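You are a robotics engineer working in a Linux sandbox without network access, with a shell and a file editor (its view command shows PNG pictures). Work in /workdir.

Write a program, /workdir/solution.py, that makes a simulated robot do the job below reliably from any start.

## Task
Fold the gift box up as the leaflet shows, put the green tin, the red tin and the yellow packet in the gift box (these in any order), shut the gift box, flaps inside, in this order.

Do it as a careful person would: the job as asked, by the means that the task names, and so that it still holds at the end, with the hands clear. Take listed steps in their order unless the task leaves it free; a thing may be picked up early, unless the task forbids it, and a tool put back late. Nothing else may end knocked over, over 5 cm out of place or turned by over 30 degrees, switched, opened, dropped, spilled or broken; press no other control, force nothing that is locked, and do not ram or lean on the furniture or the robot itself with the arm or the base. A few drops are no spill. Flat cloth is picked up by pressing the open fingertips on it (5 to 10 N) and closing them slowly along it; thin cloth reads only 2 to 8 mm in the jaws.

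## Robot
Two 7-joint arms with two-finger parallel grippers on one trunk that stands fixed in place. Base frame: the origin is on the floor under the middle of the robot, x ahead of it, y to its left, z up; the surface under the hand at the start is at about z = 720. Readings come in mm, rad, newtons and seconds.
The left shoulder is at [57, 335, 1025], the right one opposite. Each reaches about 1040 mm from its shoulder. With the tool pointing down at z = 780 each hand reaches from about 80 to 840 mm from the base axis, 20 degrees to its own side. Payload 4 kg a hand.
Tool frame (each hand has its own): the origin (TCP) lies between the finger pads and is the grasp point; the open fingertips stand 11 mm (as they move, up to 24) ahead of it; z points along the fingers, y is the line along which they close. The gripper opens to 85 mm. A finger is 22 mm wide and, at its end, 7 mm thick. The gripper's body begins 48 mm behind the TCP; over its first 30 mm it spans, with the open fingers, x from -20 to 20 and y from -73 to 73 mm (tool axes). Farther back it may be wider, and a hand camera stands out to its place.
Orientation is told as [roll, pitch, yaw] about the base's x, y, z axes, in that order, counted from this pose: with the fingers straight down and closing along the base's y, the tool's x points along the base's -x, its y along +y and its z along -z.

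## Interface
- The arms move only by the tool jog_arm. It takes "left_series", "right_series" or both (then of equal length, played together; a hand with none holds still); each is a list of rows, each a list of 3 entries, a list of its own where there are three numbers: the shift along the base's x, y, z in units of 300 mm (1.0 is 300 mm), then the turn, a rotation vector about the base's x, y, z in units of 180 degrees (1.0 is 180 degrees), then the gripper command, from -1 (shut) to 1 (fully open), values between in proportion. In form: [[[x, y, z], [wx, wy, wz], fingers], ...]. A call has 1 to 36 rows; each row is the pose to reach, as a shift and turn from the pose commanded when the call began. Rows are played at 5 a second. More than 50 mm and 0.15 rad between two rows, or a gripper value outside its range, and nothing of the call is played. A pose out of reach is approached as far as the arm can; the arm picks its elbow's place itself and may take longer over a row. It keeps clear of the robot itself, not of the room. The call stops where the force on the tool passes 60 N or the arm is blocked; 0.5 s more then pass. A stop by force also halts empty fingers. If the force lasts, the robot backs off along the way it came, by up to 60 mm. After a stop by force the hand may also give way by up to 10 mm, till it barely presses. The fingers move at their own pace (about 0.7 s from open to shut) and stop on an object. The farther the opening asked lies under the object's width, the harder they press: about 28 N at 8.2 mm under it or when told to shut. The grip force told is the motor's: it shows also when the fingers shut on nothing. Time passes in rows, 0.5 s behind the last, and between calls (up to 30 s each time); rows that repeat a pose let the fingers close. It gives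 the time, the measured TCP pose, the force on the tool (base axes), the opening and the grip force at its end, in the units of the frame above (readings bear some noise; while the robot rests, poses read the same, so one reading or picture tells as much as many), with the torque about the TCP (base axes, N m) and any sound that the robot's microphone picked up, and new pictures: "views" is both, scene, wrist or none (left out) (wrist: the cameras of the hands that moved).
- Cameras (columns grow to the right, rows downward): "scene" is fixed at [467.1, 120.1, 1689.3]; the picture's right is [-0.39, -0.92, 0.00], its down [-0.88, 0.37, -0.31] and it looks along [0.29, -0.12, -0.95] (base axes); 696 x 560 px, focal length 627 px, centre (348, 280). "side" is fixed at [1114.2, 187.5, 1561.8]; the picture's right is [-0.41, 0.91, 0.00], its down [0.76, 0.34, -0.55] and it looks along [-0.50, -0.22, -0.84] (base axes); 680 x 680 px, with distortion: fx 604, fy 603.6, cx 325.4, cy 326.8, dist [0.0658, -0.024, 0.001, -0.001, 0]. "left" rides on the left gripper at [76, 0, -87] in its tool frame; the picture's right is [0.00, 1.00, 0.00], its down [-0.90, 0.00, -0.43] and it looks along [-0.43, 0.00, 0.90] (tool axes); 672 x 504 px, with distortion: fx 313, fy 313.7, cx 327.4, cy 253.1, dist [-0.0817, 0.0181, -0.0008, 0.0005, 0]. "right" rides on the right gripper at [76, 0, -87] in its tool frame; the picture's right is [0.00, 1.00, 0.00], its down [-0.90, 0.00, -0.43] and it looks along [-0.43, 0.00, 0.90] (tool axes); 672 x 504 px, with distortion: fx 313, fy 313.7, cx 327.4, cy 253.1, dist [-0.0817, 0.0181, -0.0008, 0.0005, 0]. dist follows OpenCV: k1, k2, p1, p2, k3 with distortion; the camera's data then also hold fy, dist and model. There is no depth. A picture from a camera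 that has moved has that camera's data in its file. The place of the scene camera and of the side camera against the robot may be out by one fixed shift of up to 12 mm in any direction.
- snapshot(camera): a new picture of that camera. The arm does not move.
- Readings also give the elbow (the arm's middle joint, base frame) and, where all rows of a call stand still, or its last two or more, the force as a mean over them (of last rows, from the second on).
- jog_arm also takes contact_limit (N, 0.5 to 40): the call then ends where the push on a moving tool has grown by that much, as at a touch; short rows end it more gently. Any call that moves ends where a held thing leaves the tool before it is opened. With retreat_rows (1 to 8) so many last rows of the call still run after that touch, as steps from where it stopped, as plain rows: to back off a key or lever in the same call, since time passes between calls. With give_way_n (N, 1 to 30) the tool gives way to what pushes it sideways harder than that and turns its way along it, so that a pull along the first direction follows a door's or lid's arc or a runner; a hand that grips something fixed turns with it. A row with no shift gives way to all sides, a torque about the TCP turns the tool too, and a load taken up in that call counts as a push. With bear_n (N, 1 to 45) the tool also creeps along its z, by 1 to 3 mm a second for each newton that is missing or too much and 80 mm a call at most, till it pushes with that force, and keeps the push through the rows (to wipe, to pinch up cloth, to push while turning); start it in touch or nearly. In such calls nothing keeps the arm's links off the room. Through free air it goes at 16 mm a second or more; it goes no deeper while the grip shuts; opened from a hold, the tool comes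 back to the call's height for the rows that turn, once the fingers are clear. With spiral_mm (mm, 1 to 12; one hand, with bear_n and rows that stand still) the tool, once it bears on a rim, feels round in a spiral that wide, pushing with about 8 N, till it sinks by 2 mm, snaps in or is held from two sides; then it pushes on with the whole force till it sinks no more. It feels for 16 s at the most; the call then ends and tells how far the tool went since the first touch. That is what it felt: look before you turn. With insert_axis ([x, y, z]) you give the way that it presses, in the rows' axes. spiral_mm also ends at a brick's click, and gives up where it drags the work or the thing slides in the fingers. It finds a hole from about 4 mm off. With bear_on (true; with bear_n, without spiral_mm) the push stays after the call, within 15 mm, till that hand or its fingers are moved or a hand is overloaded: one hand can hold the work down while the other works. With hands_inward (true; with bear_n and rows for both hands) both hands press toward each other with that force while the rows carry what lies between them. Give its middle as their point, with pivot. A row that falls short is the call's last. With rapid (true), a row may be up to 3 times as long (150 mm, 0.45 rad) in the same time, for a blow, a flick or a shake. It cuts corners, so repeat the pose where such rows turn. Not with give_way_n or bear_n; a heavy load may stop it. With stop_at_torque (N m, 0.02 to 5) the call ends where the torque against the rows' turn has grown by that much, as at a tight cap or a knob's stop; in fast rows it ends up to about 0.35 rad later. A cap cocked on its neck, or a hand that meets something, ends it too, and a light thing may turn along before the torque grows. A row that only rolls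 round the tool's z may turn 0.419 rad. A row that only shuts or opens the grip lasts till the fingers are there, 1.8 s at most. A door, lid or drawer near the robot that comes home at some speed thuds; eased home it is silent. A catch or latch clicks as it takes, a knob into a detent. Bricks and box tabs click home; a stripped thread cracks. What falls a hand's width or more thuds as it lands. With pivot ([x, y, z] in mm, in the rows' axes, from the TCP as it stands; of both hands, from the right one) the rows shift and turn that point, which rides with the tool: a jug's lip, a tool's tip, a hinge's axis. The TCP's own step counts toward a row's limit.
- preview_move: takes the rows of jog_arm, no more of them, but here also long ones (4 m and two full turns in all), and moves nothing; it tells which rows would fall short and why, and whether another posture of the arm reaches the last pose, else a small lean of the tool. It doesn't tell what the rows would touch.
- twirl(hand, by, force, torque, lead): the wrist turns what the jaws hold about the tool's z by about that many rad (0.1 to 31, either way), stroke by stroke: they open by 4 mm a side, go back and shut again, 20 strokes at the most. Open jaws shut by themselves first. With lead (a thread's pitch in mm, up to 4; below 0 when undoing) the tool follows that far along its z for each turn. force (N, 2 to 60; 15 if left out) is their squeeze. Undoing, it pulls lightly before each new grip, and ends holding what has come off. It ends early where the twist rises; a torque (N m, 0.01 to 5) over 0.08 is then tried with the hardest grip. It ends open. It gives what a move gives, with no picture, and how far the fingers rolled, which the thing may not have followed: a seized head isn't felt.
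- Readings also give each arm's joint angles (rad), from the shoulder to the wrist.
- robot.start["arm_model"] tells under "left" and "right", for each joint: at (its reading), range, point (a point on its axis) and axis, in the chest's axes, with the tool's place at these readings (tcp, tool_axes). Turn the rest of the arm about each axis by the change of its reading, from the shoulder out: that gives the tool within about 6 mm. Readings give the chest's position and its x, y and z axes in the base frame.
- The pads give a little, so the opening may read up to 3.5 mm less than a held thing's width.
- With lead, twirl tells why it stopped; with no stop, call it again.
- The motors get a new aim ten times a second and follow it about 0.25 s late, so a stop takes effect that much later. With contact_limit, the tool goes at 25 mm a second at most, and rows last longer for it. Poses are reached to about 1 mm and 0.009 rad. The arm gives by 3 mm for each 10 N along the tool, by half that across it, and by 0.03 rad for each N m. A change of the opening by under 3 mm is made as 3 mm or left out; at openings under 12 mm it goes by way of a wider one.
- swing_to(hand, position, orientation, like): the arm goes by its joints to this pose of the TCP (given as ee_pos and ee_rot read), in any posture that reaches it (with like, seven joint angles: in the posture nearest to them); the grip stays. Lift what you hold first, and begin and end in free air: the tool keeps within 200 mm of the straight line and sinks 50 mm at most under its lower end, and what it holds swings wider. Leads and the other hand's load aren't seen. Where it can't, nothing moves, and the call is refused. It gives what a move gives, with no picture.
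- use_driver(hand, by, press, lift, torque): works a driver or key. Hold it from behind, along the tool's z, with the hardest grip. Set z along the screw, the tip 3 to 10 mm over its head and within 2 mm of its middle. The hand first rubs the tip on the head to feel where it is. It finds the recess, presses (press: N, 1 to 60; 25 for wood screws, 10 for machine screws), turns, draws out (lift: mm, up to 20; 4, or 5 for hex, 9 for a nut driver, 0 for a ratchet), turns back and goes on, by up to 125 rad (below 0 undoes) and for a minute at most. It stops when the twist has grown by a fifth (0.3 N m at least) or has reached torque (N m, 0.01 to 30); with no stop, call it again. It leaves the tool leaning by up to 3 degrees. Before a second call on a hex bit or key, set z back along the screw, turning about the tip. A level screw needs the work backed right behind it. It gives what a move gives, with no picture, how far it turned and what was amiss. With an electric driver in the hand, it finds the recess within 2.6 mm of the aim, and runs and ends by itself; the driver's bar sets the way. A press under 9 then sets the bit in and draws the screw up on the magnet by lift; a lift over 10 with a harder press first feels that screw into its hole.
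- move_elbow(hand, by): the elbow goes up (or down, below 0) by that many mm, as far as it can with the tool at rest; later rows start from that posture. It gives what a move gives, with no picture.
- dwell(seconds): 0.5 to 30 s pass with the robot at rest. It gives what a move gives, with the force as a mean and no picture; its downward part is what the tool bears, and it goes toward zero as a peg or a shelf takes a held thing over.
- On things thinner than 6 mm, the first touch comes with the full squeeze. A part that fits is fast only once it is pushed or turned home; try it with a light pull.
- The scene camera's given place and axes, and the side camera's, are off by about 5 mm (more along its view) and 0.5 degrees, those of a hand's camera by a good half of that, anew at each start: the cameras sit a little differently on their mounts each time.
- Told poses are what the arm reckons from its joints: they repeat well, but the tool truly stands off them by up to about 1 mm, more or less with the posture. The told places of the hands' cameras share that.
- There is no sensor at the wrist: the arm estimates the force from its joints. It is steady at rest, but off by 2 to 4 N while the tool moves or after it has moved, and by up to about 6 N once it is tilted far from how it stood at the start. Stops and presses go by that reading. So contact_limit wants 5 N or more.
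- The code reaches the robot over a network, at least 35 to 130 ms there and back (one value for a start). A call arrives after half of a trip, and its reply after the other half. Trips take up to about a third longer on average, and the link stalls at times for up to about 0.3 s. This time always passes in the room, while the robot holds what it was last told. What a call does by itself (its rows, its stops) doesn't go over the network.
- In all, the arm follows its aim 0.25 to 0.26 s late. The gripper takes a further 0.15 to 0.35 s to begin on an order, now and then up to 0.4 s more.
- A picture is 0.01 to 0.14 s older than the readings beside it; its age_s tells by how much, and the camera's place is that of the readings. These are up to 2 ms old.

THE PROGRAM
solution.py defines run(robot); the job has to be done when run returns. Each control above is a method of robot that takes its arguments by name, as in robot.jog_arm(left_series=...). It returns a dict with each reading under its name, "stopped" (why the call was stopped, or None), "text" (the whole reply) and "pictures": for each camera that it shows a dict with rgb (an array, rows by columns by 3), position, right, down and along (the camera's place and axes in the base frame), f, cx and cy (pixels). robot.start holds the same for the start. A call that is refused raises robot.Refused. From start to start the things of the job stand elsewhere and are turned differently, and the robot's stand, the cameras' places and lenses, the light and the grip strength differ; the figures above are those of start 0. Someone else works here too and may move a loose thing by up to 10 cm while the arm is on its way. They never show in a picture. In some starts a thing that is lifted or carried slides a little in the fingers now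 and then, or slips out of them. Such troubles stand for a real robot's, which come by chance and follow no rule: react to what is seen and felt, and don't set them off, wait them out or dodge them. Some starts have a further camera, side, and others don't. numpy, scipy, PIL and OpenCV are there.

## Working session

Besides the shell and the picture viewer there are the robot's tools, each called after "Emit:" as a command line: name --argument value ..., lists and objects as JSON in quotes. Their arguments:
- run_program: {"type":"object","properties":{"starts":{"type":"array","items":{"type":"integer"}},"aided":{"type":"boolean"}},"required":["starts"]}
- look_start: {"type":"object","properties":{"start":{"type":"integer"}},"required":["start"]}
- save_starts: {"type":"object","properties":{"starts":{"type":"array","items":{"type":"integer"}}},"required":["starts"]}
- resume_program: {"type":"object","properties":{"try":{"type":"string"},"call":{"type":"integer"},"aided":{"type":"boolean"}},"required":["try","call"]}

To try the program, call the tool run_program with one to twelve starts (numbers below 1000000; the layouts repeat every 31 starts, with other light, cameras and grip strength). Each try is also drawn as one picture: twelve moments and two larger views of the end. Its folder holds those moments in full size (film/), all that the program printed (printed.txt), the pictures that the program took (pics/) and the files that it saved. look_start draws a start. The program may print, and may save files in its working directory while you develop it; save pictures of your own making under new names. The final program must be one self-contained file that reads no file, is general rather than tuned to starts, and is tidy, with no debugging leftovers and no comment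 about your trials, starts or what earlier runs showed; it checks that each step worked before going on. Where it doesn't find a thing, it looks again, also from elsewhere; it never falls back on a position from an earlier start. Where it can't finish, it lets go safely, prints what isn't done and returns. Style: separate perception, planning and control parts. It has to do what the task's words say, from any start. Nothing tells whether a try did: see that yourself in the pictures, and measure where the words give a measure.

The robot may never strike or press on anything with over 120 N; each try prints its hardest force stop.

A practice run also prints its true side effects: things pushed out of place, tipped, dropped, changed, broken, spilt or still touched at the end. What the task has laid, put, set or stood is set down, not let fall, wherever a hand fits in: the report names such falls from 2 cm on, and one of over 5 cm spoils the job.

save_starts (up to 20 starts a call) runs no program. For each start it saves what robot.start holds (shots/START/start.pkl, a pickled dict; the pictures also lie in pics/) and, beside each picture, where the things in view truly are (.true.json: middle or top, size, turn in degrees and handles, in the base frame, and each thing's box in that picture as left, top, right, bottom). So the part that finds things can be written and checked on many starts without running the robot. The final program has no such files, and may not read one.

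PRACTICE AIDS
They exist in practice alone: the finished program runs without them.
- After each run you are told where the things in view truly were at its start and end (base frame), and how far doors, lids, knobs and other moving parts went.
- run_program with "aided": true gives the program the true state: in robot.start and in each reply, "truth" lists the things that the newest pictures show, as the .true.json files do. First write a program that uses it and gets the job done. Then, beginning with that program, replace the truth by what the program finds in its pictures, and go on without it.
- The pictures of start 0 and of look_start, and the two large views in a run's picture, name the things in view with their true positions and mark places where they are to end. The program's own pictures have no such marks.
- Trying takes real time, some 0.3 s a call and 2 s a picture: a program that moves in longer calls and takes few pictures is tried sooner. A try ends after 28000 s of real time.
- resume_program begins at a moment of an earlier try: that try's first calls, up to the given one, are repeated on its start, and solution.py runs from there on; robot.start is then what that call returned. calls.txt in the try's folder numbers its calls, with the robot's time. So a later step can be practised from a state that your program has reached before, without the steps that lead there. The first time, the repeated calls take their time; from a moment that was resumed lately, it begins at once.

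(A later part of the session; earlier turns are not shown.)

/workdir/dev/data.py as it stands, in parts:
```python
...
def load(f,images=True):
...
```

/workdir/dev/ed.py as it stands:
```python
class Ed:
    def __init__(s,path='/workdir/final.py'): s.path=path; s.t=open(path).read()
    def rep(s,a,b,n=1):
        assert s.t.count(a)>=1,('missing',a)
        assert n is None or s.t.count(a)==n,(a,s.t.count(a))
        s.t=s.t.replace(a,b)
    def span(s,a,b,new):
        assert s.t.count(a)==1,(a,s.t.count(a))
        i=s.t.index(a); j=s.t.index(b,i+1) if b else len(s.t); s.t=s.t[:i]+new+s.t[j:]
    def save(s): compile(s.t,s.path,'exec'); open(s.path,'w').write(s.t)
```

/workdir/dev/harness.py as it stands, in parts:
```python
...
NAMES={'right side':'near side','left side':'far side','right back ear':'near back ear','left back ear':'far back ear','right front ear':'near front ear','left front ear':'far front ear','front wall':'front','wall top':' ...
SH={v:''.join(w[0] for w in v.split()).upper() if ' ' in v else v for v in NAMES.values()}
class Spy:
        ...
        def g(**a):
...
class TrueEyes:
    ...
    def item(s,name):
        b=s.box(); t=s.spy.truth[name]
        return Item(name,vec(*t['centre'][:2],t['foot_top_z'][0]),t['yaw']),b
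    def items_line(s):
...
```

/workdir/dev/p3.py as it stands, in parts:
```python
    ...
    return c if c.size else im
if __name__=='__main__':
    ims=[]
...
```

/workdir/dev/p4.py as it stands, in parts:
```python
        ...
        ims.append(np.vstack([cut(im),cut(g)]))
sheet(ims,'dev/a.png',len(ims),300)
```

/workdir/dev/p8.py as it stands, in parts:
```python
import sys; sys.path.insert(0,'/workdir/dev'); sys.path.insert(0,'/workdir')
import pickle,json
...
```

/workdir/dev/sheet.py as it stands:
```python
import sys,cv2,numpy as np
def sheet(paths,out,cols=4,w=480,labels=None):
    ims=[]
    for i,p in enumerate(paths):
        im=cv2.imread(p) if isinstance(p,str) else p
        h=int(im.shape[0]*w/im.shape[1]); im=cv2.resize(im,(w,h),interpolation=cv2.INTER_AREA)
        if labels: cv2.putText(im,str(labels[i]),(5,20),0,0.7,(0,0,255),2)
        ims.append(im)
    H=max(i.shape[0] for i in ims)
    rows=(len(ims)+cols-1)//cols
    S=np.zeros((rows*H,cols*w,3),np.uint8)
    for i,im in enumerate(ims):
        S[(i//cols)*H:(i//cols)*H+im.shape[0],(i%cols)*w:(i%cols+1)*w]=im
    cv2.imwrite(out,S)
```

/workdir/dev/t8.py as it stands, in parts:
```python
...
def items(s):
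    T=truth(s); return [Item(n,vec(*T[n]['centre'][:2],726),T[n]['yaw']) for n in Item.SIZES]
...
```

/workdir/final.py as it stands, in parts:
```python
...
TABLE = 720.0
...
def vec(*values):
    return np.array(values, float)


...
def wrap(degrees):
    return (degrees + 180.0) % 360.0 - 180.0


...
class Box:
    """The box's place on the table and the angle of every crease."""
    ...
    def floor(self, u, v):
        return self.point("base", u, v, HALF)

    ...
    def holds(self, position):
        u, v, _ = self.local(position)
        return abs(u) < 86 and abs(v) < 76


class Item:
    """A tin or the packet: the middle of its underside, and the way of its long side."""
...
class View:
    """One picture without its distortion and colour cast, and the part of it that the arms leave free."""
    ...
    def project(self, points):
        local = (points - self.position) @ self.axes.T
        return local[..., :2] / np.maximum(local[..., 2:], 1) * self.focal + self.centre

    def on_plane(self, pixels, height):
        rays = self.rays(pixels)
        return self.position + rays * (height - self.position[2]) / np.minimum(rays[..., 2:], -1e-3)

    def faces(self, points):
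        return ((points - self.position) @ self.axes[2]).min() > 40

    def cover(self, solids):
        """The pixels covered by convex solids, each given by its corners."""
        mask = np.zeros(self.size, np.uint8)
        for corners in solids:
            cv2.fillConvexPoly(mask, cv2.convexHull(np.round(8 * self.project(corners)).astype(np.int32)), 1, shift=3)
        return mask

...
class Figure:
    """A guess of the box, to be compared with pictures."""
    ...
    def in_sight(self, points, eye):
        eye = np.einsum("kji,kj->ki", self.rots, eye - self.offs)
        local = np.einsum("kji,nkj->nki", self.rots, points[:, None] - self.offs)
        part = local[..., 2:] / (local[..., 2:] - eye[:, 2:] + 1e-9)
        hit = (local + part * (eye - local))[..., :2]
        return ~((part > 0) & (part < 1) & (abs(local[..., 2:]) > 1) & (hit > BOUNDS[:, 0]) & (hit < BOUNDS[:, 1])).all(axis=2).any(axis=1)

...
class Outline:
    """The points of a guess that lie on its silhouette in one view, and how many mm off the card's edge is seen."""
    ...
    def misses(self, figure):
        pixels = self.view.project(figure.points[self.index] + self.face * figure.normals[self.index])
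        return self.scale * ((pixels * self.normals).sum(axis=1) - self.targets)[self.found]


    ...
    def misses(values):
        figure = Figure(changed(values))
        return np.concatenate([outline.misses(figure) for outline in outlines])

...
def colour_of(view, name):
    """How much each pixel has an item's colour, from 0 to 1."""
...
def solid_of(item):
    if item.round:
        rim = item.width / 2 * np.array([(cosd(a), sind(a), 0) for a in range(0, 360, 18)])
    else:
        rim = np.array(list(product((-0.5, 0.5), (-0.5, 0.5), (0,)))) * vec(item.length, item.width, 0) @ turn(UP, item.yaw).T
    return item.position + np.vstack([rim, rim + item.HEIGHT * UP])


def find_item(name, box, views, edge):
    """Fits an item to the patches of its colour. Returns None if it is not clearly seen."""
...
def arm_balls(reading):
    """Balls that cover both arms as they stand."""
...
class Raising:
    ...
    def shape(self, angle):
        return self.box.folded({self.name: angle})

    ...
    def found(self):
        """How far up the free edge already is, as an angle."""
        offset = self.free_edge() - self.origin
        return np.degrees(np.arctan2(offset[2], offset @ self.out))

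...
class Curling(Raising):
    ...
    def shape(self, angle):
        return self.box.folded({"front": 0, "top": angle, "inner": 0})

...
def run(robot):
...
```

Emit:
run_program --starts '[12,13,14,15,16,17]' --aided true

```text
start 12: the program ran to its end; ended at 1715 s after 747 calls; force stops 0; side effects: none; picture: runs/055_start12/film.png
truly, at the start (base frame, mm): gift box middle [593.0, -228.0, 721.0], turned 165.0 degrees; green tin middle [837.0, 119.0, 735.0], turned -83.0 degrees; gift box inside top [592.0, -230.0, 723.0], turned 165.0 degrees; red tin middle [743.0, 107.0, 735.0], turned -83.0 degrees; yellow packet middle [644.0, 95.0, 735.0], turned -83.0 degrees; gift box back wall middle [567.0, -328.0, 721.0], turned to -0.0 degrees (shut 90.0, open 0.0); gift box lid middle [542.0, -423.0, 721.0], turned to -0.0 degrees (shut 90.0, open 0.0); gift box right back ear middle [457.0, -299.0, 721.0], turned to 0.0 degrees (shut 90.0, open 0.0); gift box left back ear middle [676.0, -356.0, 721.0], turned to 0.0 degrees (shut 90.0, open 0.0); gift box right lid wing middle [442.0, -400.0, 721.0], turned to 0.0 degrees (shut 90.0, open 0.0); gift box left lid wing middle [640.0, -452.0, 721.0], turned to 0.0 degrees (shut 90.0, open 0.0); gift box right side middle [483.0, -199.0, 721.0], turned to -0.0 degrees (shut 90.0, open 0.0); gift box left side middle [702.0, -256.0, 721.0], turned to -0.0 degrees (shut 90.0, open 0.0); gift box lid flap middle [518.0, -513.0, 721.0], turned to 0.0 degrees (shut 90.0, open 0.0); gift box front wall middle [619.0, -128.0, 721.0], turned to -0.0 degrees (shut 90.0, open 0.0); gift box right front ear middle [509.0, -100.0, 721.0], turned to -0.0 degrees (shut 90.0, open 0.0)
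truly, at the end (base frame, mm): gift box middle [538.0, -101.0, 721.0], turned -179.0 degrees; green tin middle [559.0, -125.0, 732.0], turned -59.0 degrees; gift box inside top [538.0, -103.0, 723.0], turned -179.0 degrees; red tin middle [577.0, -72.0, 732.0], turned -60.0 degrees; yellow packet middle [494.0, -98.0, 732.0], turned 177.0 degrees; gift box lid flap middle [543.0, -337.0, 856.0], turned to 57.2 degrees (shut 90.0, open 0.0); gift box right lid wing middle [462.0, -272.0, 812.0], turned to 96.6 degrees (shut 90.0, open 0.0); gift box lid middle [542.0, -279.0, 793.0], turned to -0.8 degrees (shut 90.0, open 0.0); gift box left lid wing middle [620.0, -269.0, 811.0], turned to 99.3 degrees (shut 90.0, open 0.0)
truly, parts that move: gift box back wall turns from 90 (shut) to 0 (open) degrees: -0 at the start, -0.5 to 84.1 on the way, 35.6 at the end; gift box lid turns from 90 (shut) to 0 (open) degrees: -0 at the start, -0.8 to 0.2 on the way, -0.8 at the end; gift box right back ear turns from 90 (shut) to 0 (open) degrees: 0 at the start, -39.8 to 149.4 on the way, 88.5 at the end; gift box left back ear turns from 90 (shut) to 0 (open) degrees: 0 at the start, -26.6 to 149.1 on the way, 88.2 at the end; gift box right lid wing turns from 90 (shut) to 0 (open) degrees: 0 at the start, -0.2 to 161.7 on the way, 96.6 at the end; gift box left lid wing turns from 90 (shut) to 0 (open) degrees: 0 at the start, 0 to 165.9 on the way, 99.3 at the end; gift box right side turns from 90 (shut) to 0 (open) degrees: -0 at the start, -0 to 149.6 on the way, 89.7 at the end; gift box left side turns from 90 (shut) to 0 (open) degrees: -0 at the start, -0 to 145.8 on the way, 89.7 at the end
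[745] Stopped: could not put the yellow packet in. Not done: put the items in, shut the box.
cams 3

start 13: the program ran to its end; ended at 1368 s after 585 calls; force stops 0; side effects: none; picture: runs/055_start13/film.png
truly, at the start (base frame, mm): gift box middle [626.0, -162.0, 721.0], turned 179.0 degrees; green tin middle [716.0, 78.0, 735.0], turned -97.0 degrees; gift box inside top [626.0, -163.0, 723.0], turned 179.0 degrees; red tin middle [622.0, 89.0, 735.0], turned -97.0 degrees; yellow packet middle [522.0, 101.0, 735.0], turned -97.0 degrees; narrow parts board middle [617.0, 90.0, 723.0], turned -97.0 degrees; gift box inner wall middle [629.0, 1.0, 721.0], turned to -0.0 degrees (shut 90.0, open 0.0); gift box right back ear middle [511.0, -262.0, 721.0], turned to 0.0 degrees (shut 90.0, open 0.0); gift box right front ear middle [515.0, -57.0, 721.0], turned to -0.0 degrees (shut 90.0, open 0.0); gift box wall top middle [628.0, -29.0, 721.0], turned to -0.0 degrees (shut 90.0, open 0.0); gift box right side middle [513.0, -160.0, 721.0], turned to -0.0 degrees (shut 90.0, open 0.0); gift box front wall middle [628.0, -58.0, 721.0], turned to -0.0 degrees (shut 90.0, open 0.0); gift box back wall middle [624.0, -265.0, 721.0], turned to -0.0 degrees (shut 90.0, open 0.0); gift box right lid wing middle [521.0, -364.0, 721.0], turned to 0.0 degrees (shut 90.0, open 0.0); gift box lid middle [623.0, -363.0, 721.0], turned to 0.0 degrees (shut 90.0, open 0.0); gift box left front ear middle [741.0, -61.0, 721.0], turned to -0.0 degrees (shut 90.0, open 0.0)
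truly, at the end (base frame, mm): gift box middle [533.0, -85.0, 721.0], turned -179.0 degrees; green tin middle [577.0, -123.0, 732.0], turned -78.0 degrees; gift box inside top [533.0, -86.0, 723.0], turned -179.0 degrees; red tin middle [576.0, -59.0, 732.0], turned -75.0 degrees; yellow packet middle [504.0, -87.0, 732.0], turned -179.0 degrees; narrow parts board middle [617.0, 90.0, 723.0], turned -97.0 degrees; gift box right front ear middle [475.0, -12.0, 748.0], turned to 89.6 degrees (shut 90.0, open 0.0)
truly, parts that move: gift box inner wall turns from 90 (shut) to 0 (open) degrees: -0 at the start, -0.1 to 108.7 on the way, 86 at the end; gift box right back ear turns from 90 (shut) to 0 (open) degrees: 0 at the start, -43.6 to 150.7 on the way, 89.5 at the end; gift box right front ear turns from 90 (shut) to 0 (open) degrees: -0 at the start, -43.7 to 149.2 on the way, 89.6 at the end; gift box wall top turns from 90 (shut) to 0 (open) degrees: -0 at the start, -0 to 112.3 on the way, 93.2 at the end; gift box right side turns from 90 (shut) to 0 (open) degrees: -0 at the start, -0 to 150.6 on the way, 90 at the end; gift box front wall turns from 90 (shut) to 0 (open) degrees: -0 at the start, -0 to 90.5 on the way, 89.5 at the end; gift box back wall turns from 90 (shut) to 0 (open) degrees: -0 at the start, -1.3 to 90.5 on the way, 87.7 at the end; gift box right lid wing turns from 90 (shut) to 0 (open) degrees: 0 at the start, -0.5 to 165.2 on the way, 98.3 at the end
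[513] While trying to put the yellow packet in: the yellow packet has been moved
[535] While trying to put the yellow packet in: the yellow packet has been moved
put the yellow packet in x3 [553]
cams 3

start 14: the program ran to its end; ended at 1384 s after 630 calls; force stops 0; side effects: none; picture: runs/055_start14/film.png
truly, at the start (base frame, mm): gift box middle [603.0, -38.0, 721.0], turned 179.0 degrees; green tin middle [857.0, 224.0, 735.0], turned -103.0 degrees; gift box inside top [603.0, -39.0, 723.0], turned 179.0 degrees; red tin middle [764.0, 246.0, 735.0], turned -103.0 degrees; yellow packet middle [667.0, 269.0, 735.0], turned -103.0 degrees; gift box right back ear middle [488.0, -137.0, 721.0], turned to 0.0 degrees (shut 90.0, open 0.0); gift box right lid wing middle [496.0, -240.0, 721.0], turned to 0.0 degrees (shut 90.0, open 0.0); gift box back wall middle [600.0, -141.0, 721.0], turned to -0.0 degrees (shut 90.0, open 0.0); gift box lid middle [598.0, -239.0, 721.0], turned to 0.0 degrees (shut 90.0, open 0.0); gift box right side middle [490.0, -35.0, 721.0], turned to -0.0 degrees (shut 90.0, open 0.0); gift box lid flap middle [596.0, -332.0, 721.0], turned to 0.0 degrees (shut 90.0, open 0.0); gift box left back ear middle [713.0, -143.0, 721.0], turned to 0.0 degrees (shut 90.0, open 0.0); gift box left lid wing middle [700.0, -245.0, 721.0], turned to 0.0 degrees (shut 90.0, open 0.0); gift box right front ear middle [493.0, 68.0, 721.0], turned to -0.0 degrees (shut 90.0, open 0.0); gift box left side middle [716.0, -41.0, 721.0], turned to -0.0 degrees (shut 90.0, open 0.0); gift box front wall middle [606.0, 65.0, 721.0], turned to -0.0 degrees (shut 90.0, open 0.0)
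truly, at the end (base frame, mm): gift box middle [531.0, -67.0, 721.0], turned -179.0 degrees; gift box wall top middle [530.0, 7.0, 774.0], turned to 90.5 degrees (shut 90.0, open 0.0); gift box front wall middle [530.0, 10.0, 748.0], turned to 89.5 degrees (shut 90.0, open 0.0)
truly, parts that move: gift box right back ear turns from 90 (shut) to 0 (open) degrees: 0 at the start, -37.6 to 151.2 on the way, 89.5 at the end; gift box right lid wing turns from 90 (shut) to 0 (open) degrees: 0 at the start, -0.6 to 164.4 on the way, 97.8 at the end; gift box back wall turns from 90 (shut) to 0 (open) degrees: -0 at the start, -2 to 90.5 on the way, 87.7 at the end; gift box lid turns from 90 (shut) to 0 (open) degrees: 0 at the start, -0.7 to 93.3 on the way, 93.3 at the end; gift box right side turns from 90 (shut) to 0 (open) degrees: -0 at the start, -0 to 149 on the way, 89.5 at the end; gift box lid flap turns from 90 (shut) to 0 (open) degrees: 0 at the start, 0 to 107.9 on the way, 86.4 at the end; gift box left back ear turns from 90 (shut) to 0 (open) degrees: 0 at the start, -27.9 to 151.3 on the way, 89.5 at the end; gift box left lid wing turns from 90 (shut) to 0 (open) degrees: 0 at the start, 0 to 159.9 on the way, 95.2 at the end
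raise the inner wall x2 [278]
cams 4

start 15: the program ran to its end; ended at 1362 s after 536 calls; force stops 0; side effects: none; picture: runs/055_start15/film.png
truly, at the start (base frame, mm): gift box middle [590.0, -144.0, 721.0], turned -153.0 degrees; green tin middle [794.0, 195.0, 735.0], turned -72.0 degrees; gift box inside top [590.0, -145.0, 723.0], turned -153.0 degrees; red tin middle [704.0, 165.0, 735.0], turned -72.0 degrees; yellow packet middle [609.0, 134.0, 735.0], turned -72.0 degrees; narrow parts board middle [699.0, 163.0, 723.0], turned -72.0 degrees; gift box inner wall middle [516.0, 1.0, 721.0], turned to -0.0 degrees (shut 90.0, open 0.0); gift box right front ear middle [442.0, -104.0, 721.0], turned to -0.0 degrees (shut 90.0, open 0.0); gift box right side middle [489.0, -195.0, 721.0], turned to -0.0 degrees (shut 90.0, open 0.0); gift box wall top middle [529.0, -25.0, 721.0], turned to -0.0 degrees (shut 90.0, open 0.0); gift box front wall middle [543.0, -52.0, 721.0], turned to -0.0 degrees (shut 90.0, open 0.0); gift box left front ear middle [644.0, -1.0, 721.0], turned to -0.0 degrees (shut 90.0, open 0.0); gift box right back ear middle [536.0, -287.0, 721.0], turned to 0.0 degrees (shut 90.0, open 0.0); gift box back wall middle [637.0, -236.0, 721.0], turned to -0.0 degrees (shut 90.0, open 0.0); gift box left side middle [690.0, -92.0, 721.0], turned to -0.0 degrees (shut 90.0, open 0.0); gift box right lid wing middle [592.0, -373.0, 721.0], turned to 0.0 degrees (shut 90.0, open 0.0)
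truly, at the end (base frame, mm): gift box middle [486.0, -67.0, 721.0], turned -179.0 degrees; green tin middle [530.0, -106.0, 732.0], turned -60.0 degrees; gift box inside top [486.0, -69.0, 723.0], turned -179.0 degrees; red tin middle [529.0, -42.0, 732.0], turned -57.0 degrees; yellow packet middle [456.0, -69.0, 732.0], turned -179.0 degrees; gift box wall top middle [485.0, 6.0, 774.0], turned to 94.1 degrees (shut 90.0, open 0.0); gift box right front ear middle [428.0, 6.0, 748.0], turned to 89.6 degrees (shut 90.0, open 0.0); gift box front wall middle [485.0, 10.0, 748.0], turned to 89.5 degrees (shut 90.0, open 0.0); gift box inner wall middle [485.0, 3.0, 748.0], turned to 85.1 degrees (shut 90.0, open 0.0); gift box lid flap middle [486.0, -2.0, 750.0], turned to 86.5 degrees (shut 90.0, open 0.0)
truly, parts that move: gift box inner wall turns from 90 (shut) to 0 (open) degrees: -0 at the start, -0 to 109 on the way, 85.1 at the end; gift box right front ear turns from 90 (shut) to 0 (open) degrees: -0 at the start, -46.3 to 149.7 on the way, 89.6 at the end; gift box right side turns from 90 (shut) to 0 (open) degrees: -0 at the start, -0 to 151.2 on the way, 89.9 at the end; gift box wall top turns from 90 (shut) to 0 (open) degrees: -0 at the start, -0 to 112.9 on the way, 94.1 at the end; gift box front wall turns from 90 (shut) to 0 (open) degrees: -0 at the start, -0 to 90.5 on the way, 89.5 at the end; gift box left front ear turns from 90 (shut) to 0 (open) degrees: -0 at the start, -31.4 to 148.4 on the way, 89.6 at the end; gift box right back ear turns from 90 (shut) to 0 (open) degrees: 0 at the start, -46.2 to 150.4 on the way, 89.5 at the end; gift box back wall turns from 90 (shut) to 0 (open) degrees: -0 at the start, -1 to 90.5 on the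 way, 87.7 at the end
cams 3

start 16: the program ran to its end; ended at 1578 s after 645 calls; force stops 0; side effects: none; picture: runs/055_start16/film.png
truly, at the start (base frame, mm): gift box middle [638.0, -196.0, 721.0], turned 157.0 degrees; green tin middle [792.0, 77.0, 735.0], turned -126.0 degrees; gift box inside top [637.0, -197.0, 723.0], turned 157.0 degrees; red tin middle [715.0, 133.0, 735.0], turned -126.0 degrees; yellow packet middle [634.0, 192.0, 735.0], turned -126.0 degrees; narrow parts board middle [711.0, 136.0, 723.0], turned -126.0 degrees; gift box right back ear middle [494.0, -246.0, 721.0], turned to 0.0 degrees (shut 90.0, open 0.0); gift box right side middle [533.0, -152.0, 721.0], turned to -0.0 degrees (shut 90.0, open 0.0); gift box back wall middle [597.0, -291.0, 721.0], turned to -0.0 degrees (shut 90.0, open 0.0); gift box right lid wing middle [464.0, -344.0, 721.0], turned to 0.0 degrees (shut 90.0, open 0.0); gift box right front ear middle [573.0, -57.0, 721.0], turned to -0.0 degrees (shut 90.0, open 0.0); gift box lid middle [559.0, -381.0, 721.0], turned to 0.0 degrees (shut 90.0, open 0.0); gift box front wall middle [678.0, -100.0, 721.0], turned to -0.0 degrees (shut 90.0, open 0.0); gift box left back ear middle [702.0, -334.0, 721.0], turned to 0.0 degrees (shut 90.0, open 0.0); gift box wall top middle [689.0, -73.0, 721.0], turned to -0.0 degrees (shut 90.0, open 0.0); gift box inner wall middle [701.0, -46.0, 721.0], turned to -0.0 degrees (shut 90.0, open 0.0)
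truly, at the end (base frame, mm): gift box middle [534.0, -92.0, 721.0], turned -179.0 degrees; green tin middle [577.0, -131.0, 732.0], turned -106.0 degrees; gift box inside top [534.0, -94.0, 723.0], turned -179.0 degrees; red tin middle [575.0, -69.0, 732.0], turned -108.0 degrees; yellow packet middle [504.0, -95.0, 732.0], turned -179.0 degrees; gift box lid flap middle [537.0, -322.0, 864.0], turned to 57.4 degrees (shut 90.0, open 0.0); gift box right lid wing middle [457.0, -259.0, 816.0], turned to 98.9 degrees (shut 90.0, open 0.0); gift box lid middle [536.0, -268.0, 798.0], turned to -0.0 degrees (shut 90.0, open 0.0); gift box left lid wing middle [616.0, -257.0, 816.0], turned to 96.0 degrees (shut 90.0, open 0.0)
truly, parts that move: gift box right back ear turns from 90 (shut) to 0 (open) degrees: 0 at the start, -42.4 to 150.6 on the way, 89.4 at the end; gift box right side turns from 90 (shut) to 0 (open) degrees: -0 at the start, -0 to 150.2 on the way, 90 at the end; gift box back wall turns from 90 (shut) to 0 (open) degrees: -0 at the start, -1.1 to 85.7 on the way, 37.9 at the end; gift box right lid wing turns from 90 (shut) to 0 (open) degrees: 0 at the start, -0.3 to 165.2 on the way, 98.9 at the end; gift box right front ear turns from 90 (shut) to 0 (open) degrees: -0 at the start, -42.5 to 150.8 on the way, 89.6 at the end; gift box lid turns from 90 (shut) to 0 (open) degrees: 0 at the start, -0.5 to 0.1 on the way, -0 at the end; gift box front wall turns from 90 (shut) to 0 (open) degrees: -0 at the start, -0 to 90.5 on the way, 89.5 at the end; gift box left back ear turns from 90 (shut) to 0 (open) degrees: 0 at the start, -29.9 to 149.9 on the way, 89.3 at the end
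[511] While trying to put the yellow packet in: the yellow packet has been moved
[528] While trying to put the yellow packet in: the yellow packet has been moved
[545] While trying to put the yellow packet in: the yellow packet has been moved
[562] While trying to put the yellow packet in: the yellow packet has been moved
[579] While trying to put the yellow packet in: the yellow packet has been moved
[601] While trying to put the yellow packet in: the yellow packet has been moved
[614] While trying to put the yellow packet in: the yellow packet is out of reach
[631] While trying to put the yellow packet in: the yellow packet has been moved
[644] Stopped: could not put the yellow packet in. Not done: put the items in, shut the box.
cams 3

start 17: the program ran to its end; ended at 1274 s after 600 calls; force stops 0; side effects: none; picture: runs/055_start17/film.png
truly, at the start (base frame, mm): gift box middle [641.0, -48.0, 721.0], turned 149.0 degrees; green tin middle [718.0, 247.0, 735.0], turned -81.0 degrees; gift box inside top [640.0, -50.0, 723.0], turned 149.0 degrees; red tin middle [624.0, 232.0, 735.0], turned -81.0 degrees; yellow packet middle [525.0, 217.0, 735.0], turned -81.0 degrees; narrow parts board middle [619.0, 232.0, 723.0], turned -81.0 degrees; gift box back wall middle [588.0, -137.0, 721.0], turned to -0.0 degrees (shut 90.0, open 0.0); gift box right back ear middle [491.0, -78.0, 721.0], turned to 0.0 degrees (shut 90.0, open 0.0); gift box lid middle [537.0, -221.0, 721.0], turned to -0.0 degrees (shut 90.0, open 0.0); gift box right lid wing middle [448.0, -171.0, 721.0], turned to 0.0 degrees (shut 90.0, open 0.0); gift box right side middle [544.0, 10.0, 721.0], turned to -0.0 degrees (shut 90.0, open 0.0); gift box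 lid flap middle [489.0, -301.0, 721.0], turned to 0.0 degrees (shut 90.0, open 0.0); gift box left lid wing middle [623.0, -276.0, 721.0], turned to 0.0 degrees (shut 90.0, open 0.0); gift box left back ear middle [685.0, -194.0, 721.0], turned to 0.0 degrees (shut 90.0, open 0.0); gift box right front ear middle [597.0, 98.0, 721.0], turned to -0.0 degrees (shut 90.0, open 0.0); gift box left side middle [738.0, -106.0, 721.0], turned to -0.0 degrees (shut 90.0, open 0.0)
truly, at the end (base frame, mm): gift box middle [534.0, -70.0, 721.0], turned -179.0 degrees; green tin middle [579.0, -111.0, 732.0], turned -76.0 degrees; gift box inside top [534.0, -72.0, 723.0], turned -179.0 degrees; red tin middle [576.0, -47.0, 732.0], turned -77.0 degrees; yellow packet middle [505.0, -73.0, 732.0], turned -179.0 degrees; gift box lid flap middle [537.0, -298.0, 865.0], turned to 57.2 degrees (shut 90.0, open 0.0); gift box right lid wing middle [457.0, -235.0, 817.0], turned to 97.8 degrees (shut 90.0, open 0.0); narrow parts board middle [619.0, 232.0, 723.0], turned -81.0 degrees; gift box lid middle [536.0, -244.0, 799.0], turned to 0.1 degrees (shut 90.0, open 0.0); gift box left lid wing middle [616.0, -233.0, 817.0], turned to 95.9 degrees (shut 90.0, open 0.0); gift box wall top middle [533.0, 3.0, 774.0], turned to 92.7 degrees (shut 90.0, open 0.0); gift box front wall middle [533.0, 7.0, 748.0], turned to 89.5 degrees (shut 90.0, open 0.0)
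truly, parts that move: gift box back wall turns from 90 (shut) to 0 (open) degrees: -0 at the start, -0.7 to 85.9 on the way, 38.4 at the end; gift box right back ear turns from 90 (shut) to 0 (open) degrees: 0 at the start, -49.3 to 151.1 on the way, 89.4 at the end; gift box lid turns from 90 (shut) to 0 (open) degrees: -0 at the start, -0.4 to 12.5 on the way, 0.1 at the end; gift box right lid wing turns from 90 (shut) to 0 (open) degrees: 0 at the start, -0.2 to 163.4 on the way, 97.8 at the end; gift box right side turns from 90 (shut) to 0 (open) degrees: -0 at the start, -0 to 152.1 on the way, 90 at the end; gift box lid flap turns from 90 (shut) to 0 (open) degrees: 0 at the start, 0 to 97.8 on the way, 57.2 at the end; gift box left lid wing turns from 90 (shut) to 0 (open) degrees: 0 at the start, 0 to 160.2 on the way, 95.9 at the end; gift box left back ear turns from 90 (shut) to 0 (open) degrees: 0 at the start, -27.9 to 151.1 on the way, 89.6 at the end
[599] Stopped: the yellow packet is not to be seen. Not done: put the items in, shut the box.
cams 4
```

```bash
cd /workdir; grep "^# [A-Z]" runs/055_start12/log.txt | grep -v "TRY\|GLANCE" | cut -c3-120 | head -60; for s in 16 17 13; do echo $s; grep "^# ITEM.*yellow" runs/055_start$s/log.txt | head -8; done
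```

```text
CAL True ['scene', 'right', 'left'] 592,-229,165 err -0.5,-0.5,0.3 edge 438.0
ITEM e1 green tin [838. 118. 726.] [-150. -398.] err [ 1.1 -0.6  0. ]
ITEM e2 red tin [744. 109. 726.] [ -61. -365.] err [1.  2.5 0. ]
ITEM e3 yellow packet [643.  96. 726.] [  33. -326.] err [-1.   0.6  0. ]
READ e6 [45] fold the near side True 594,-230,166 err -0.0,-0.8,-0.4 NS=90/89 NBE=-20/-20 NFE=-20/-20
READ e8 [61] slide the box True 528,-220,180 err 0.1,-1.0,-0.1 
READ e11 [91] fold the far side True 528,-221,180 err 0.0,-0.4,-0.2 FS=87/87 FBE=-13/-12 FFE=-12/-12
READ e14 [118] fold the near back ear True 529,-222,180 err -0.2,-1.0,-0.1 NBE=89/89
READ e17 [144] fold the far back ear True 528,-222,180 err 0.5,-1.1,-0.2 FBE=89/89
READ e20 [169] fold the far front ear True 528,-222,180 err 0.3,-1.0,-0.0 FFE=90/89
READ e23 [194] fold the near front ear True 529,-222,180 err 0.2,-0.5,0.0 NFE=88/89
READ e26 [222] raise the inner wall True 529,-223,180 err -0.5,-0.8,0.0 front=1/0 top=70/72
READ e29 [247] raise the front wall True 530,-223,180 err -0.3,-1.1,0.1 front=28/27 top=74/72
READ e32 [275] lock the front wall True 529,-223,181 err -0.3,-0.9,-0.3 front=90/90 top=180/179
ITEM e33 green tin [839. 119. 720.] [-315. -338.] err [ 2.3 -0.4 -6. ]
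ITEM e34 red tin [743. 106. 726.] [-219. -326.] err [ 0.3 -1.1  0. ]
ITEM e35 yellow packet [646.  96. 720.] [-121. -317.] err [ 1.9  0.8 -6. ]
READ e37 [291] slide the box True 529,-67,180 err -0.2,-0.3,0.3 
READ e40 [322] fold the near wing True 534,-69,181 err -0.4,-0.8,0.3 NW=95/97
READ e43 [352] fold the far wing True 534,-70,181 err -0.3,-1.1,0.2 FW=100/100
READ e46 [382] fold the flap True 535,-70,181 err -0.3,0.1,0.2 flap=56/57
READ e49 [408] raise the lid True 535,-70,181 err -0.1,0.1,0.3 back=34/37
ITEM e50 green tin [849. 121. 720.] [-318. -183.] err [12.   1.9 -6. ]
ITEM e51 green tin [837. 121. 726.] [-307. -184.] err [0.3 2.  0. ]
READ e53 [428] put the green tin in True 535,-69,181 err -0.1,0.5,0.3 
ITEM e54 green tin [531. -73. 723.] [4. 4.] err [ 0.4 -1.1  0. ]
ITEM e55 green tin [531. -73. 723.] [4. 4.] err [ 0.4 -1.1  0. ]
ITEM e56 green tin [532. -70. 723.] [3. 0.] err [1.2 2.4 0. ]
READ e57 [444] put the green tin in True 535,-70,181 err -0.1,0.5,0.3 
ITEM e58 green tin [ 580. -109.  723.] [-44.  40.] err [ 0.7 -1.9  0. ]
ITEM e59 red tin None None
ITEM e60 red tin [746. 106. 720.] [-215. -171.] err [ 2.7 -0.6 -6. ]
ITEM e61 red tin [744. 109. 726.] [-213. -174.] err [1.  1.9 0. ]
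READ e63 [469] put the red tin in True 535,-70,181 err -0.1,0.3,0.2 
ITEM e64 red tin [531. -73. 723.] [4. 3.] err [ 0.7 -1.9  0. ]
ITEM e65 red tin [531. -73. 723.] [4. 3.] err [ 0.7 -1.9  0. ]
ITEM e66 red tin [529. -68. 723.] [ 5. -2.] err [-0.5  2.7  0. ]
READ e67 [485] put the red tin in True 535,-70,181 err -0.0,0.4,0.2 
ITEM e68 red tin [579. -46. 723.] [-45. -23.] err [ 1.1 -1.9  0. ]
ITEM e69 yellow packet None None
ITEM e70 yellow packet None None
ITEM e71 yellow packet [645.  95. 720.] [-113. -162.] err [ 0.7 -0.3 -6. ]
ITEM e72 yellow packet [642.  96. 720.] [-110. -163.] err [-2.4  0.5 -6. ]
READ e74 [515] put the yellow packet in True 535,-70,181 err -0.1,0.1,0.2 
ITEM e75 yellow packet None None
ITEM e76 yellow packet None None
ITEM e77 yellow packet None None
ITEM e78 yellow packet [525. -81. 723.] [10. 11.] err [20.8 -9.4  0. ]
ITEM e79 yellow packet [525. -81. 723.] [10. 11.] err [20.8 -9.4  0. ]
ITEM e80 yellow packet None None
READ e81 [546] put the yellow packet in True 535,-70,181 err -0.2,0.1,0.2 
ITEM e82 yellow packet [490. -68. 723.] [45. -3.] err [-3.  -0.1  0. ]
ITEM e83 yellow packet [490. -68. 723.] [45. -3.] err [-3.  -0.1  0. ]
ITEM e84 yellow packet None None
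READ e85 [562] put the yellow packet in True 545,-103,182 err -0.5,-0.1,0.2 
ITEM e86 yellow packet [ 501. -102.  723.] [43. -3.] err [-1. -1.  0.]
READ e88 [578] put the yellow packet in True 528,-67,180 err -0.5,0.5,0.3 
ITEM e89 yellow packet [486. -64. 723.] [43. -3.] err [-0.3 -0.8  0. ]
ITEM e90 yellow packet None None
READ e91 [594] put the yellow packet in True 538,-98,182 err 0.2,-0.7,0.1 
16
# ITEM e3 yellow packet [632. 191. 726.] [ 154. -354.] err [-2.5 -1.1  0. ]
# ITEM e35 yellow packet [631. 192. 726.] [-111. -420.] err [-3.   0.5  0. ]
# ITEM e68 yellow packet [631. 191. 726.] [-102. -282.] err [-3.1 -0.6  0. ]
# ITEM e69 yellow packet [632. 193. 726.] [-104. -283.] err [-1.8  0.8  0. ]
# ITEM e72 yellow packet None None
# ITEM e73 yellow packet [ 515. -106.  723.] [18. 13.] err [ 10.7 -10.6   0. ]
# ITEM e74 yellow packet [ 515. -106.  723.] [18. 13.] err [ 10.7 -10.6   0. ]
# ITEM e75 yellow packet [501. -99. 723.] [32.  6.] err [-3.1 -3.5  0. ]
17
# ITEM e3 yellow packet [527. 217. 726.] [ 236. -167.] err [ 1.6 -0.3  0. ]
# ITEM e35 yellow packet [528. 216. 726.] [   0. -438.] err [ 2.9 -1.3  0. ]
# ITEM e68 yellow packet [527. 215. 726.] [   6. -287.] err [ 1.6 -1.5  0. ]
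# ITEM e69 yellow packet [526. 217. 726.] [   6. -288.] err [ 1.2 -0.4  0. ]
# ITEM e72 yellow packet None None
# ITEM e73 yellow packet None None
# ITEM e74 yellow packet None None
# ITEM e75 yellow packet None None
13
# ITEM e3 yellow packet [521. 101. 726.] [ 109. -261.] err [-1.4  0.2  0. ]
# ITEM e35 yellow packet [519. 101. 726.] [   4. -323.] err [-2.6 -0.4  0. ]
# ITEM e68 yellow packet [521. 102. 726.] [  10. -188.] err [-0.8  0.5  0. ]
# ITEM e69 yellow packet [521. 101. 726.] [  11. -187.] err [-1.4 -0.2  0. ]
# ITEM e72 yellow packet None None
# ITEM e73 yellow packet None None
# ITEM e74 yellow packet [520. -99. 723.] [14. 12.] err [ 15.7 -10.    0. ]
# ITEM e75 yellow packet [520. -99. 723.] [14. 12.] err [ 15.7 -10.    0. ]
```

```bash
cd /workdir; cat > dev/rec.py <<'E'
import sys,glob,pickle,os,functools; sys.path.insert(0,'/workdir'); sys.path.insert(0,'/workdir/dev')
import numpy as np, cv2; cv2.setNumThreads(1)
from final import *
from harness import NAMES,SH
from sheet import sheet
np.set_printoptions(suppress=True,precision=1)
def tb(t):
    b=t.get('gift box')
    return b and Box(b['centre'][0],b['centre'][1],b['yaw'],{v:t['gift box '+k]['now'] for k,v in NAMES.items() if 'gift box '+k in t})
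class Rec:
    def __init__(s,run):
        s.run=run if '/' in run else 'runs/'+run.replace('_','_start'); S=pickle.load(open(s.run+'/record.pkl','rb')); s.L=S['looks']; s.E=S['events']
        s.files=sorted((f for f in glob.glob(s.run+'/pics/*.png') if not os.path.basename(f).startswith('000_')),key=lambda f:int(os.path.basename(f).split('_')[0]))
    def views(s,e,cams=None):
        out=[]
        for i in e['looks']:
            L=s.L[i]; a=arm_balls(L['reading'])
            for c,p in L['pics'].items():
                if cams and c not in cams: continue
                f=s.files[p['ordinal']-1]; assert f.endswith(c+'.png'),(f,c)
                rgb=cv2.imread(f)[...,::-1].copy(); v=View(c,dict(p,rgb=rgb),e['errors'][c],a); v.raw=rgb; v.file=f; out.append(v)
        return out
    def truth(s,e): return s.L[e['looks'][-1]]['truth']
    def titem(s,e,n=None):
        n=n or e['name']; t=s.truth(e).get(n); return t and Item(n,vec(*t['centre'][:2],t['foot_top_z'][0]),t['yaw'])
def draw(v,box,reach=7):
    im=cv2.cvtColor((np.clip(v.light-3,0,2.5)*70).astype(np.uint8),cv2.COLOR_GRAY2BGR).astype(np.float32)
    im[...,2]+=v.card*80; im[...,0]+=(1-v.free)*70; im=np.clip(im,0,255).astype(np.uint8)
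    F=Figure(box)
    if v.faces(F.points):
        o=Outline(F,v,reach); px=v.project(F.points[o.index]+o.face*F.normals[o.index]); good=o.found.copy(); good[o.found]=abs(o.misses(F))<3.5
        for p in v.project(F.points[F.in_sight(F.points,v.position)]): cv2.circle(im,tuple(np.round(p).astype(int)),0,(255,255,255),-1)
        for p,f in zip(px,good): cv2.circle(im,tuple(np.round(p).astype(int)),1,(0,255,0) if f else (255,0,255),-1)
    return im
def cut(v,im,pts,k=0.7,size=300):
    p=v.project(pts); m=(p.min(0)+p.max(0))/2; r=int(min(np.ptp(p,axis=0).max()*k,400))
    return cv2.resize(cv2.getRectSubPix(np.ascontiguousarray(im),(2*r,2*r),tuple(map(float,m))),(size,size))
def showitem(R,i,k=1.6):
    e=R.E[i]; T=R.titem(e) or Item(e['name'],Box(*e['after']).floor(0,0),0); ims=[]
    for v in R.views(e):
        if not v.faces(solid_of(T)): continue
        c=colour_of(v,e['name']); g=cv2.cvtColor((np.clip(v.light-3,0,2.5)*70).astype(np.uint8),cv2.COLOR_GRAY2BGR); g[...,2]=np.maximum(g[...,2],c*255)
        ims.append(np.vstack([cut(v,v.raw[...,::-1],solid_of(T),k),cut(v,g,solid_of(T),k)]))
    return ims
def showbox(R,i,size=420):
    e=R.E[i]; b=Box(*e['after']); P=Figure(b).points
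    return [np.vstack([cut(v,v.raw[...,::-1],P,.6,size),cut(v,draw(v,b),P,.6,size)]) for v in R.views(e) if v.faces(P)]
if __name__=='__main__':
    ims=[]
    for a in sys.argv[1:]:
        r,i=a.split(':'); R=Rec(r); i=int(i); ims+=showitem(R,i) if R.E[i]['kind']=='item' else showbox(R,i)
    sheet(ims,'dev/a.png',min(len(ims),6),min(ims[0].shape[1],1500//min(len(ims),6)))
E
export OMP_NUM_THREADS=1 OPENBLAS_NUM_THREADS=1; python dev/rec.py 055_12:75 055_17:72
```

```text
(no output)
```

View /workdir/dev/a.png

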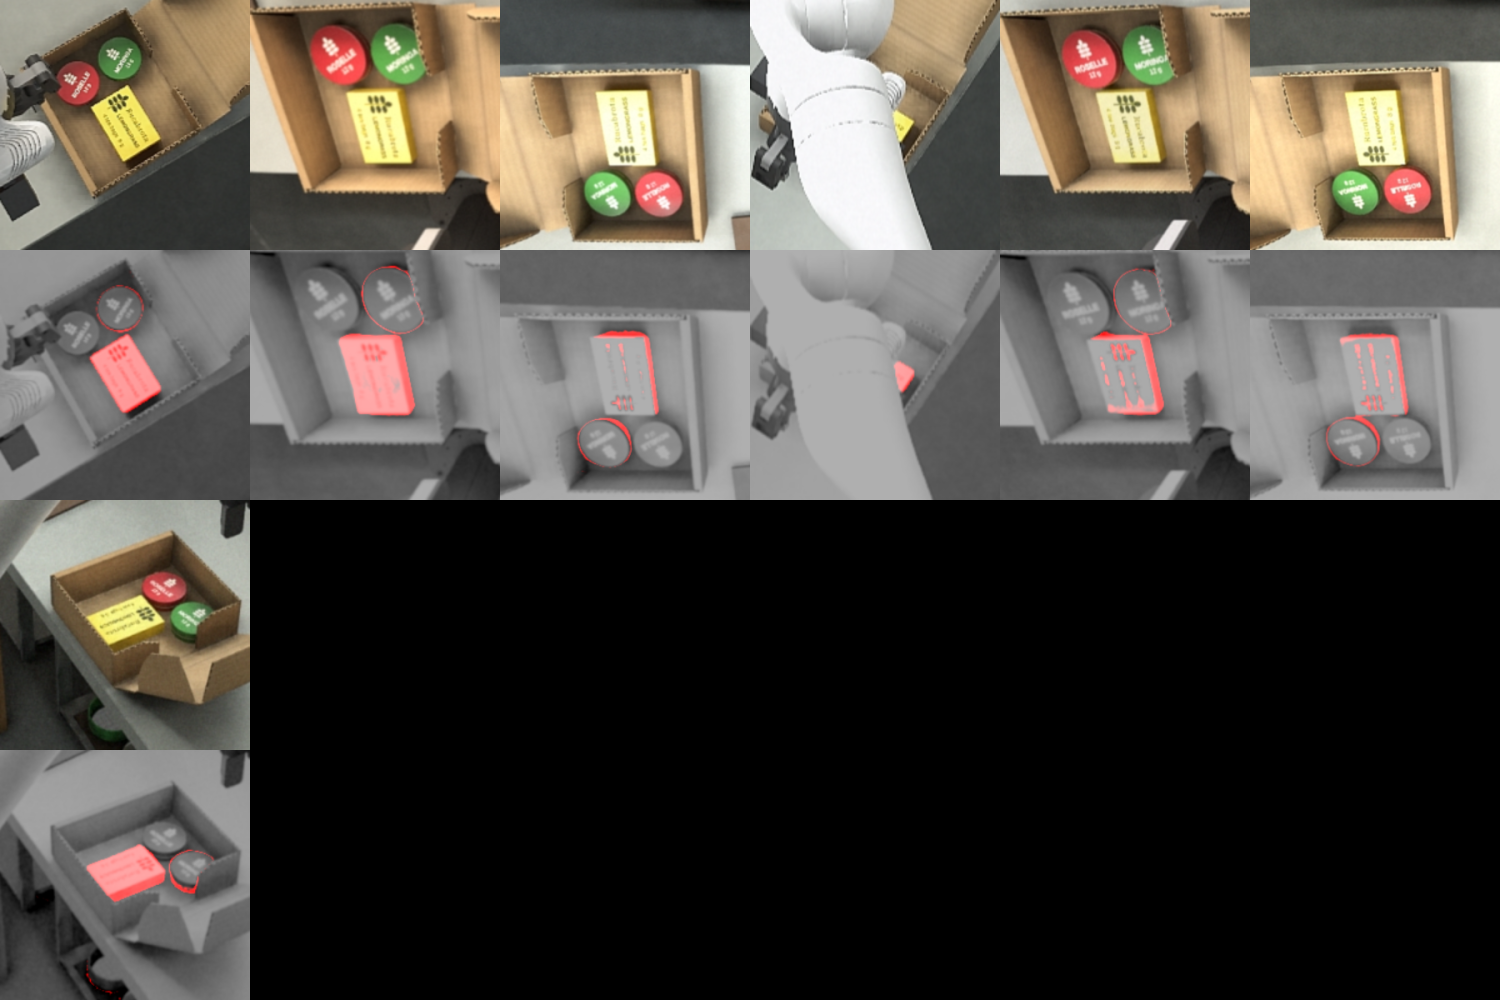

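```bash
cd /workdir; export OMP_NUM_THREADS=1 OPENBLAS_NUM_THREADS=1; cat > dev/q1.py <<'E'
from rec import *
np.set_printoptions(precision=2)
rows=[]
for s in range(12,18):
    R=Rec(f'055_{s}'); seen=set()
    for e in R.E:
        if e['kind']!='item' or e['name']!='yellow packet' or e['looks'][-1] in seen: continue
        seen.add(e['looks'][-1]); T=R.titem(e)
        if len(seen)>7: break
        for v in R.views(e,HANDS):
            top=solid_of(T)[4:]; top=top.mean(0)+.8*(top-top.mean(0))
            if not v.faces(top): continue
            m=(v.cover([top])>0)&(v.free>.99)
            if m.sum()<600: continue
            b=Box(*e['after']); F=Figure(b); c=(v.cover(F.solids)>0)&(v.free>.99)&(v.card>.3) if v.faces(F.points) else m*False
            f=lambda m,q:(np.percentile((v.warm/2-v.tint)[m],q[0]),np.percentile((v.tint+v.warm/2)[m],q[1]),np.percentile(v.light[m],q[2]))
            rows.append((s,v.name,np.array(f(m,(50,25,50))),np.median(v.raw[m],0),np.array(f(c,(2,50,98))) if c.sum()>500 else None))
rows.sort(key=lambda r:r[2][1])
for r in rows[:14]+rows[-2:]: print(*r)
print('card r-g lowest',np.sort([r[4][0] for r in rows if r[4] is not None])[:10],'light',np.sort([r[4][2] for r in rows if r[4] is not None])[-5:])
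E
python dev/q1.py
```

```text
12 left [0.02 0.08 5.5 ] [255. 254. 211.] [0.02 0.23 5.48]
12 left [0.02 0.11 5.5 ] [255. 254. 214.] [0.06 0.26 5.47]
17 left [0.01 0.12 5.48] [255. 255. 197.] [0.01 0.23 5.47]
12 left [0.01 0.14 5.44] [241. 243. 198.] [0.08 0.2  5.42]
12 left [0.02 0.17 5.48] [254. 254. 200.] [0.08 0.22 5.45]
17 left [0.01 0.2  5.45] [253. 248. 152.] [0.   0.27 5.49]
17 left [0.02 0.2  5.44] [254. 246. 163.] [0.01 0.28 5.48]
17 right [0.03 0.21 5.4 ] [242. 235. 170.] [0.03 0.23 5.42]
17 left [0.01 0.21 5.46] [255. 255. 186.] [0.05 0.21 5.46]
12 left [0.01 0.21 5.44] [245. 247. 187.] [0.11 0.23 5.41]
12 left [0.02 0.23 5.45] [254. 254. 185.] [0.06 0.21 5.46]
12 left [0.01 0.23 5.45] [250. 253. 185.] [0.09 0.2  5.44]
12 left [0.01 0.24 5.46] [251. 253. 185.] [0.1  0.27 5.39]
17 left [0.   0.25 5.44] [255. 254. 171.] [0.04 0.2  5.46]
14 left [0.12 1.01 5.13] [185. 172.  86.] [0.14 0.23 5.23]
14 right [0.12 1.07 5.03] [185.  170.5  71. ] [0.12 0.23 5.1 ]
card r-g lowest [0.   0.01 0.01 0.02 0.03 0.04 0.05 0.06 0.06 0.08] light [5.47 5.47 5.48 5.48 5.49]
```

```bash
cd /workdir; export OMP_NUM_THREADS=1 OPENBLAS_NUM_THREADS=1; python - <<'E'
import sys; sys.path.insert(0,'dev')
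from ed import Ed
e=Ed()
e.span("def colour_of(","def solid_of(",'''def colour_of(view, name):
    """The pixels that clearly have an item's colour, and all that may be part of it. Glare bleaches the packet."""
    warm, tint = view.warm, view.tint
    green = tint - 0.6 * np.maximum(warm - 0.1, 0) > 0.16
    if name == "green tin":
        return green, green
    if name == "red tin":
        red = (tint < -0.165) & (warm > 0.32)
        return red, red
    yellow = (tint > 0.18 * warm) & (warm > tint + 0.05) & (cv2.dilate(np.uint8(green & (warm < tint)), np.ones((7, 7))) == 0)
    return yellow & (tint > 0.14), yellow & (tint + warm / 2 > 0.09) & view.tinged


def patches_of(view, name):
    """Convex outlines of the patches that have an item's colour."""
    clear, likely = (np.uint8(mask) for mask in colour_of(view, name))
    likely = cv2.morphologyEx(cv2.morphologyEx(likely, cv2.MORPH_OPEN, np.ones((3, 3))), cv2.MORPH_CLOSE, np.ones((5, 5)))
    for contour in cv2.findContours(likely, cv2.RETR_EXTERNAL, cv2.CHAIN_APPROX_SIMPLE)[0]:
        x, y, width, height = cv2.boundingRect(contour)
        if clear[y:y + height, x:x + width].mean() > 0.03:
            yield cv2.convexHull(contour)[:, 0]


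''')
e.span("        colour = colour_of(view, name)\n","            share = cv2.contourArea",'''        patches = np.zeros(view.size, np.uint8)
        for patch in patches_of(view, name):
            rim = view.on_plane(patch, TABLE + 22)
''')
e.rep("cv2.fillConvexPoly(patches, cv2.convexHull(contour), 1)","cv2.fillConvexPoly(patches, patch, 1)")
e.rep("(1.0 - patches) * view.free * (1 - hidden))","(1.0 - patches) * view.free * view.unclipped * (1 - hidden))")
e.rep('''        grey = (abs(warm) < 0.25) & (abs(tint) < 0.12) & (self.light > 4.2) & (rgb.max(axis=2) < 245)
''','''        self.unclipped, self.tinged = rgb.max(axis=2) < 245, green - blue > 0.06
        grey = (abs(warm) < 0.25) & (abs(tint) < 0.12) & (self.light > 4.2) & self.unclipped
''')
e.save()
E
cat > dev/q2.py <<'E'
from rec import *
def go(r):
    R=Rec(r); seen=set(); E=[]; un=0
    for i,e in enumerate(R.E):
        if e['kind']!='item' or (tuple(e['looks']),e['name']) in seen: continue
        seen.add((tuple(e['looks']),e['name'])); T=R.titem(e); V=R.views(e); b=Box(*e['after']); n=e['name']
        it=find_item(n,b,V,e['edge']); fresh=n in R.L[e['looks'][-1]]['fresh']
        if not it:
            if b.holds(T.position): print('  ',r,i,n,'UNSEEN in box')
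            else: un+=1
            continue
        q=np.r_[it.position-T.position,0 if it.round else wrap(2*(it.yaw-T.yaw))/2]; E.append(q)
        if np.hypot(*q[:2])>4 or abs(q[3])>3: print('  ',r,i,n,q,fresh,'in box' if b.holds(T.position) else '')
    print(r,len(E),'unseen',un,'rms',np.sqrt((np.array(E)**2).mean(0)),flush=True)
for r in sys.argv[1:]: go(r)
E
cd dev; cd ..; (python dev/q2.py 055_12 055_13 055_14 > /tmp/a.txt 2>&1 &); python dev/q2.py 055_15 055_16 055_17; sleep 5; cat /tmp/a.txt
```

```text
   055_15 33 green tin [ 2.   6.9 -6.   0. ] True 
055_15 20 unseen 0 rms [1.4 2.1 1.3 0.4]
   055_16 75 yellow packet [-4.2  0.2  0.   0.5] True in box
   055_16 90 yellow packet [-4.1  0.3  0.   0.5] True in box
   055_16 101 yellow packet [-4.8 -0.6  0.  -0.2] True in box
055_16 43 unseen 1 rms [2.5 0.6 0.9 0.8]
055_17 26 unseen 0 rms [1.8 1.3 0.  0.6]
   055_12 50 green tin [12.   1.9 -6.   0. ] True 
   055_12 59 red tin [ 4.5  1.9 -6.   0. ] True 
055_12 46 unseen 0 rms [2.2 1.5 1.8 1. ]
055_13 29 unseen 0 rms [1.8 0.8 1.1 0.7]
055_14 20 unseen 0 rms [1.9 1.1 0.  0.7]
```

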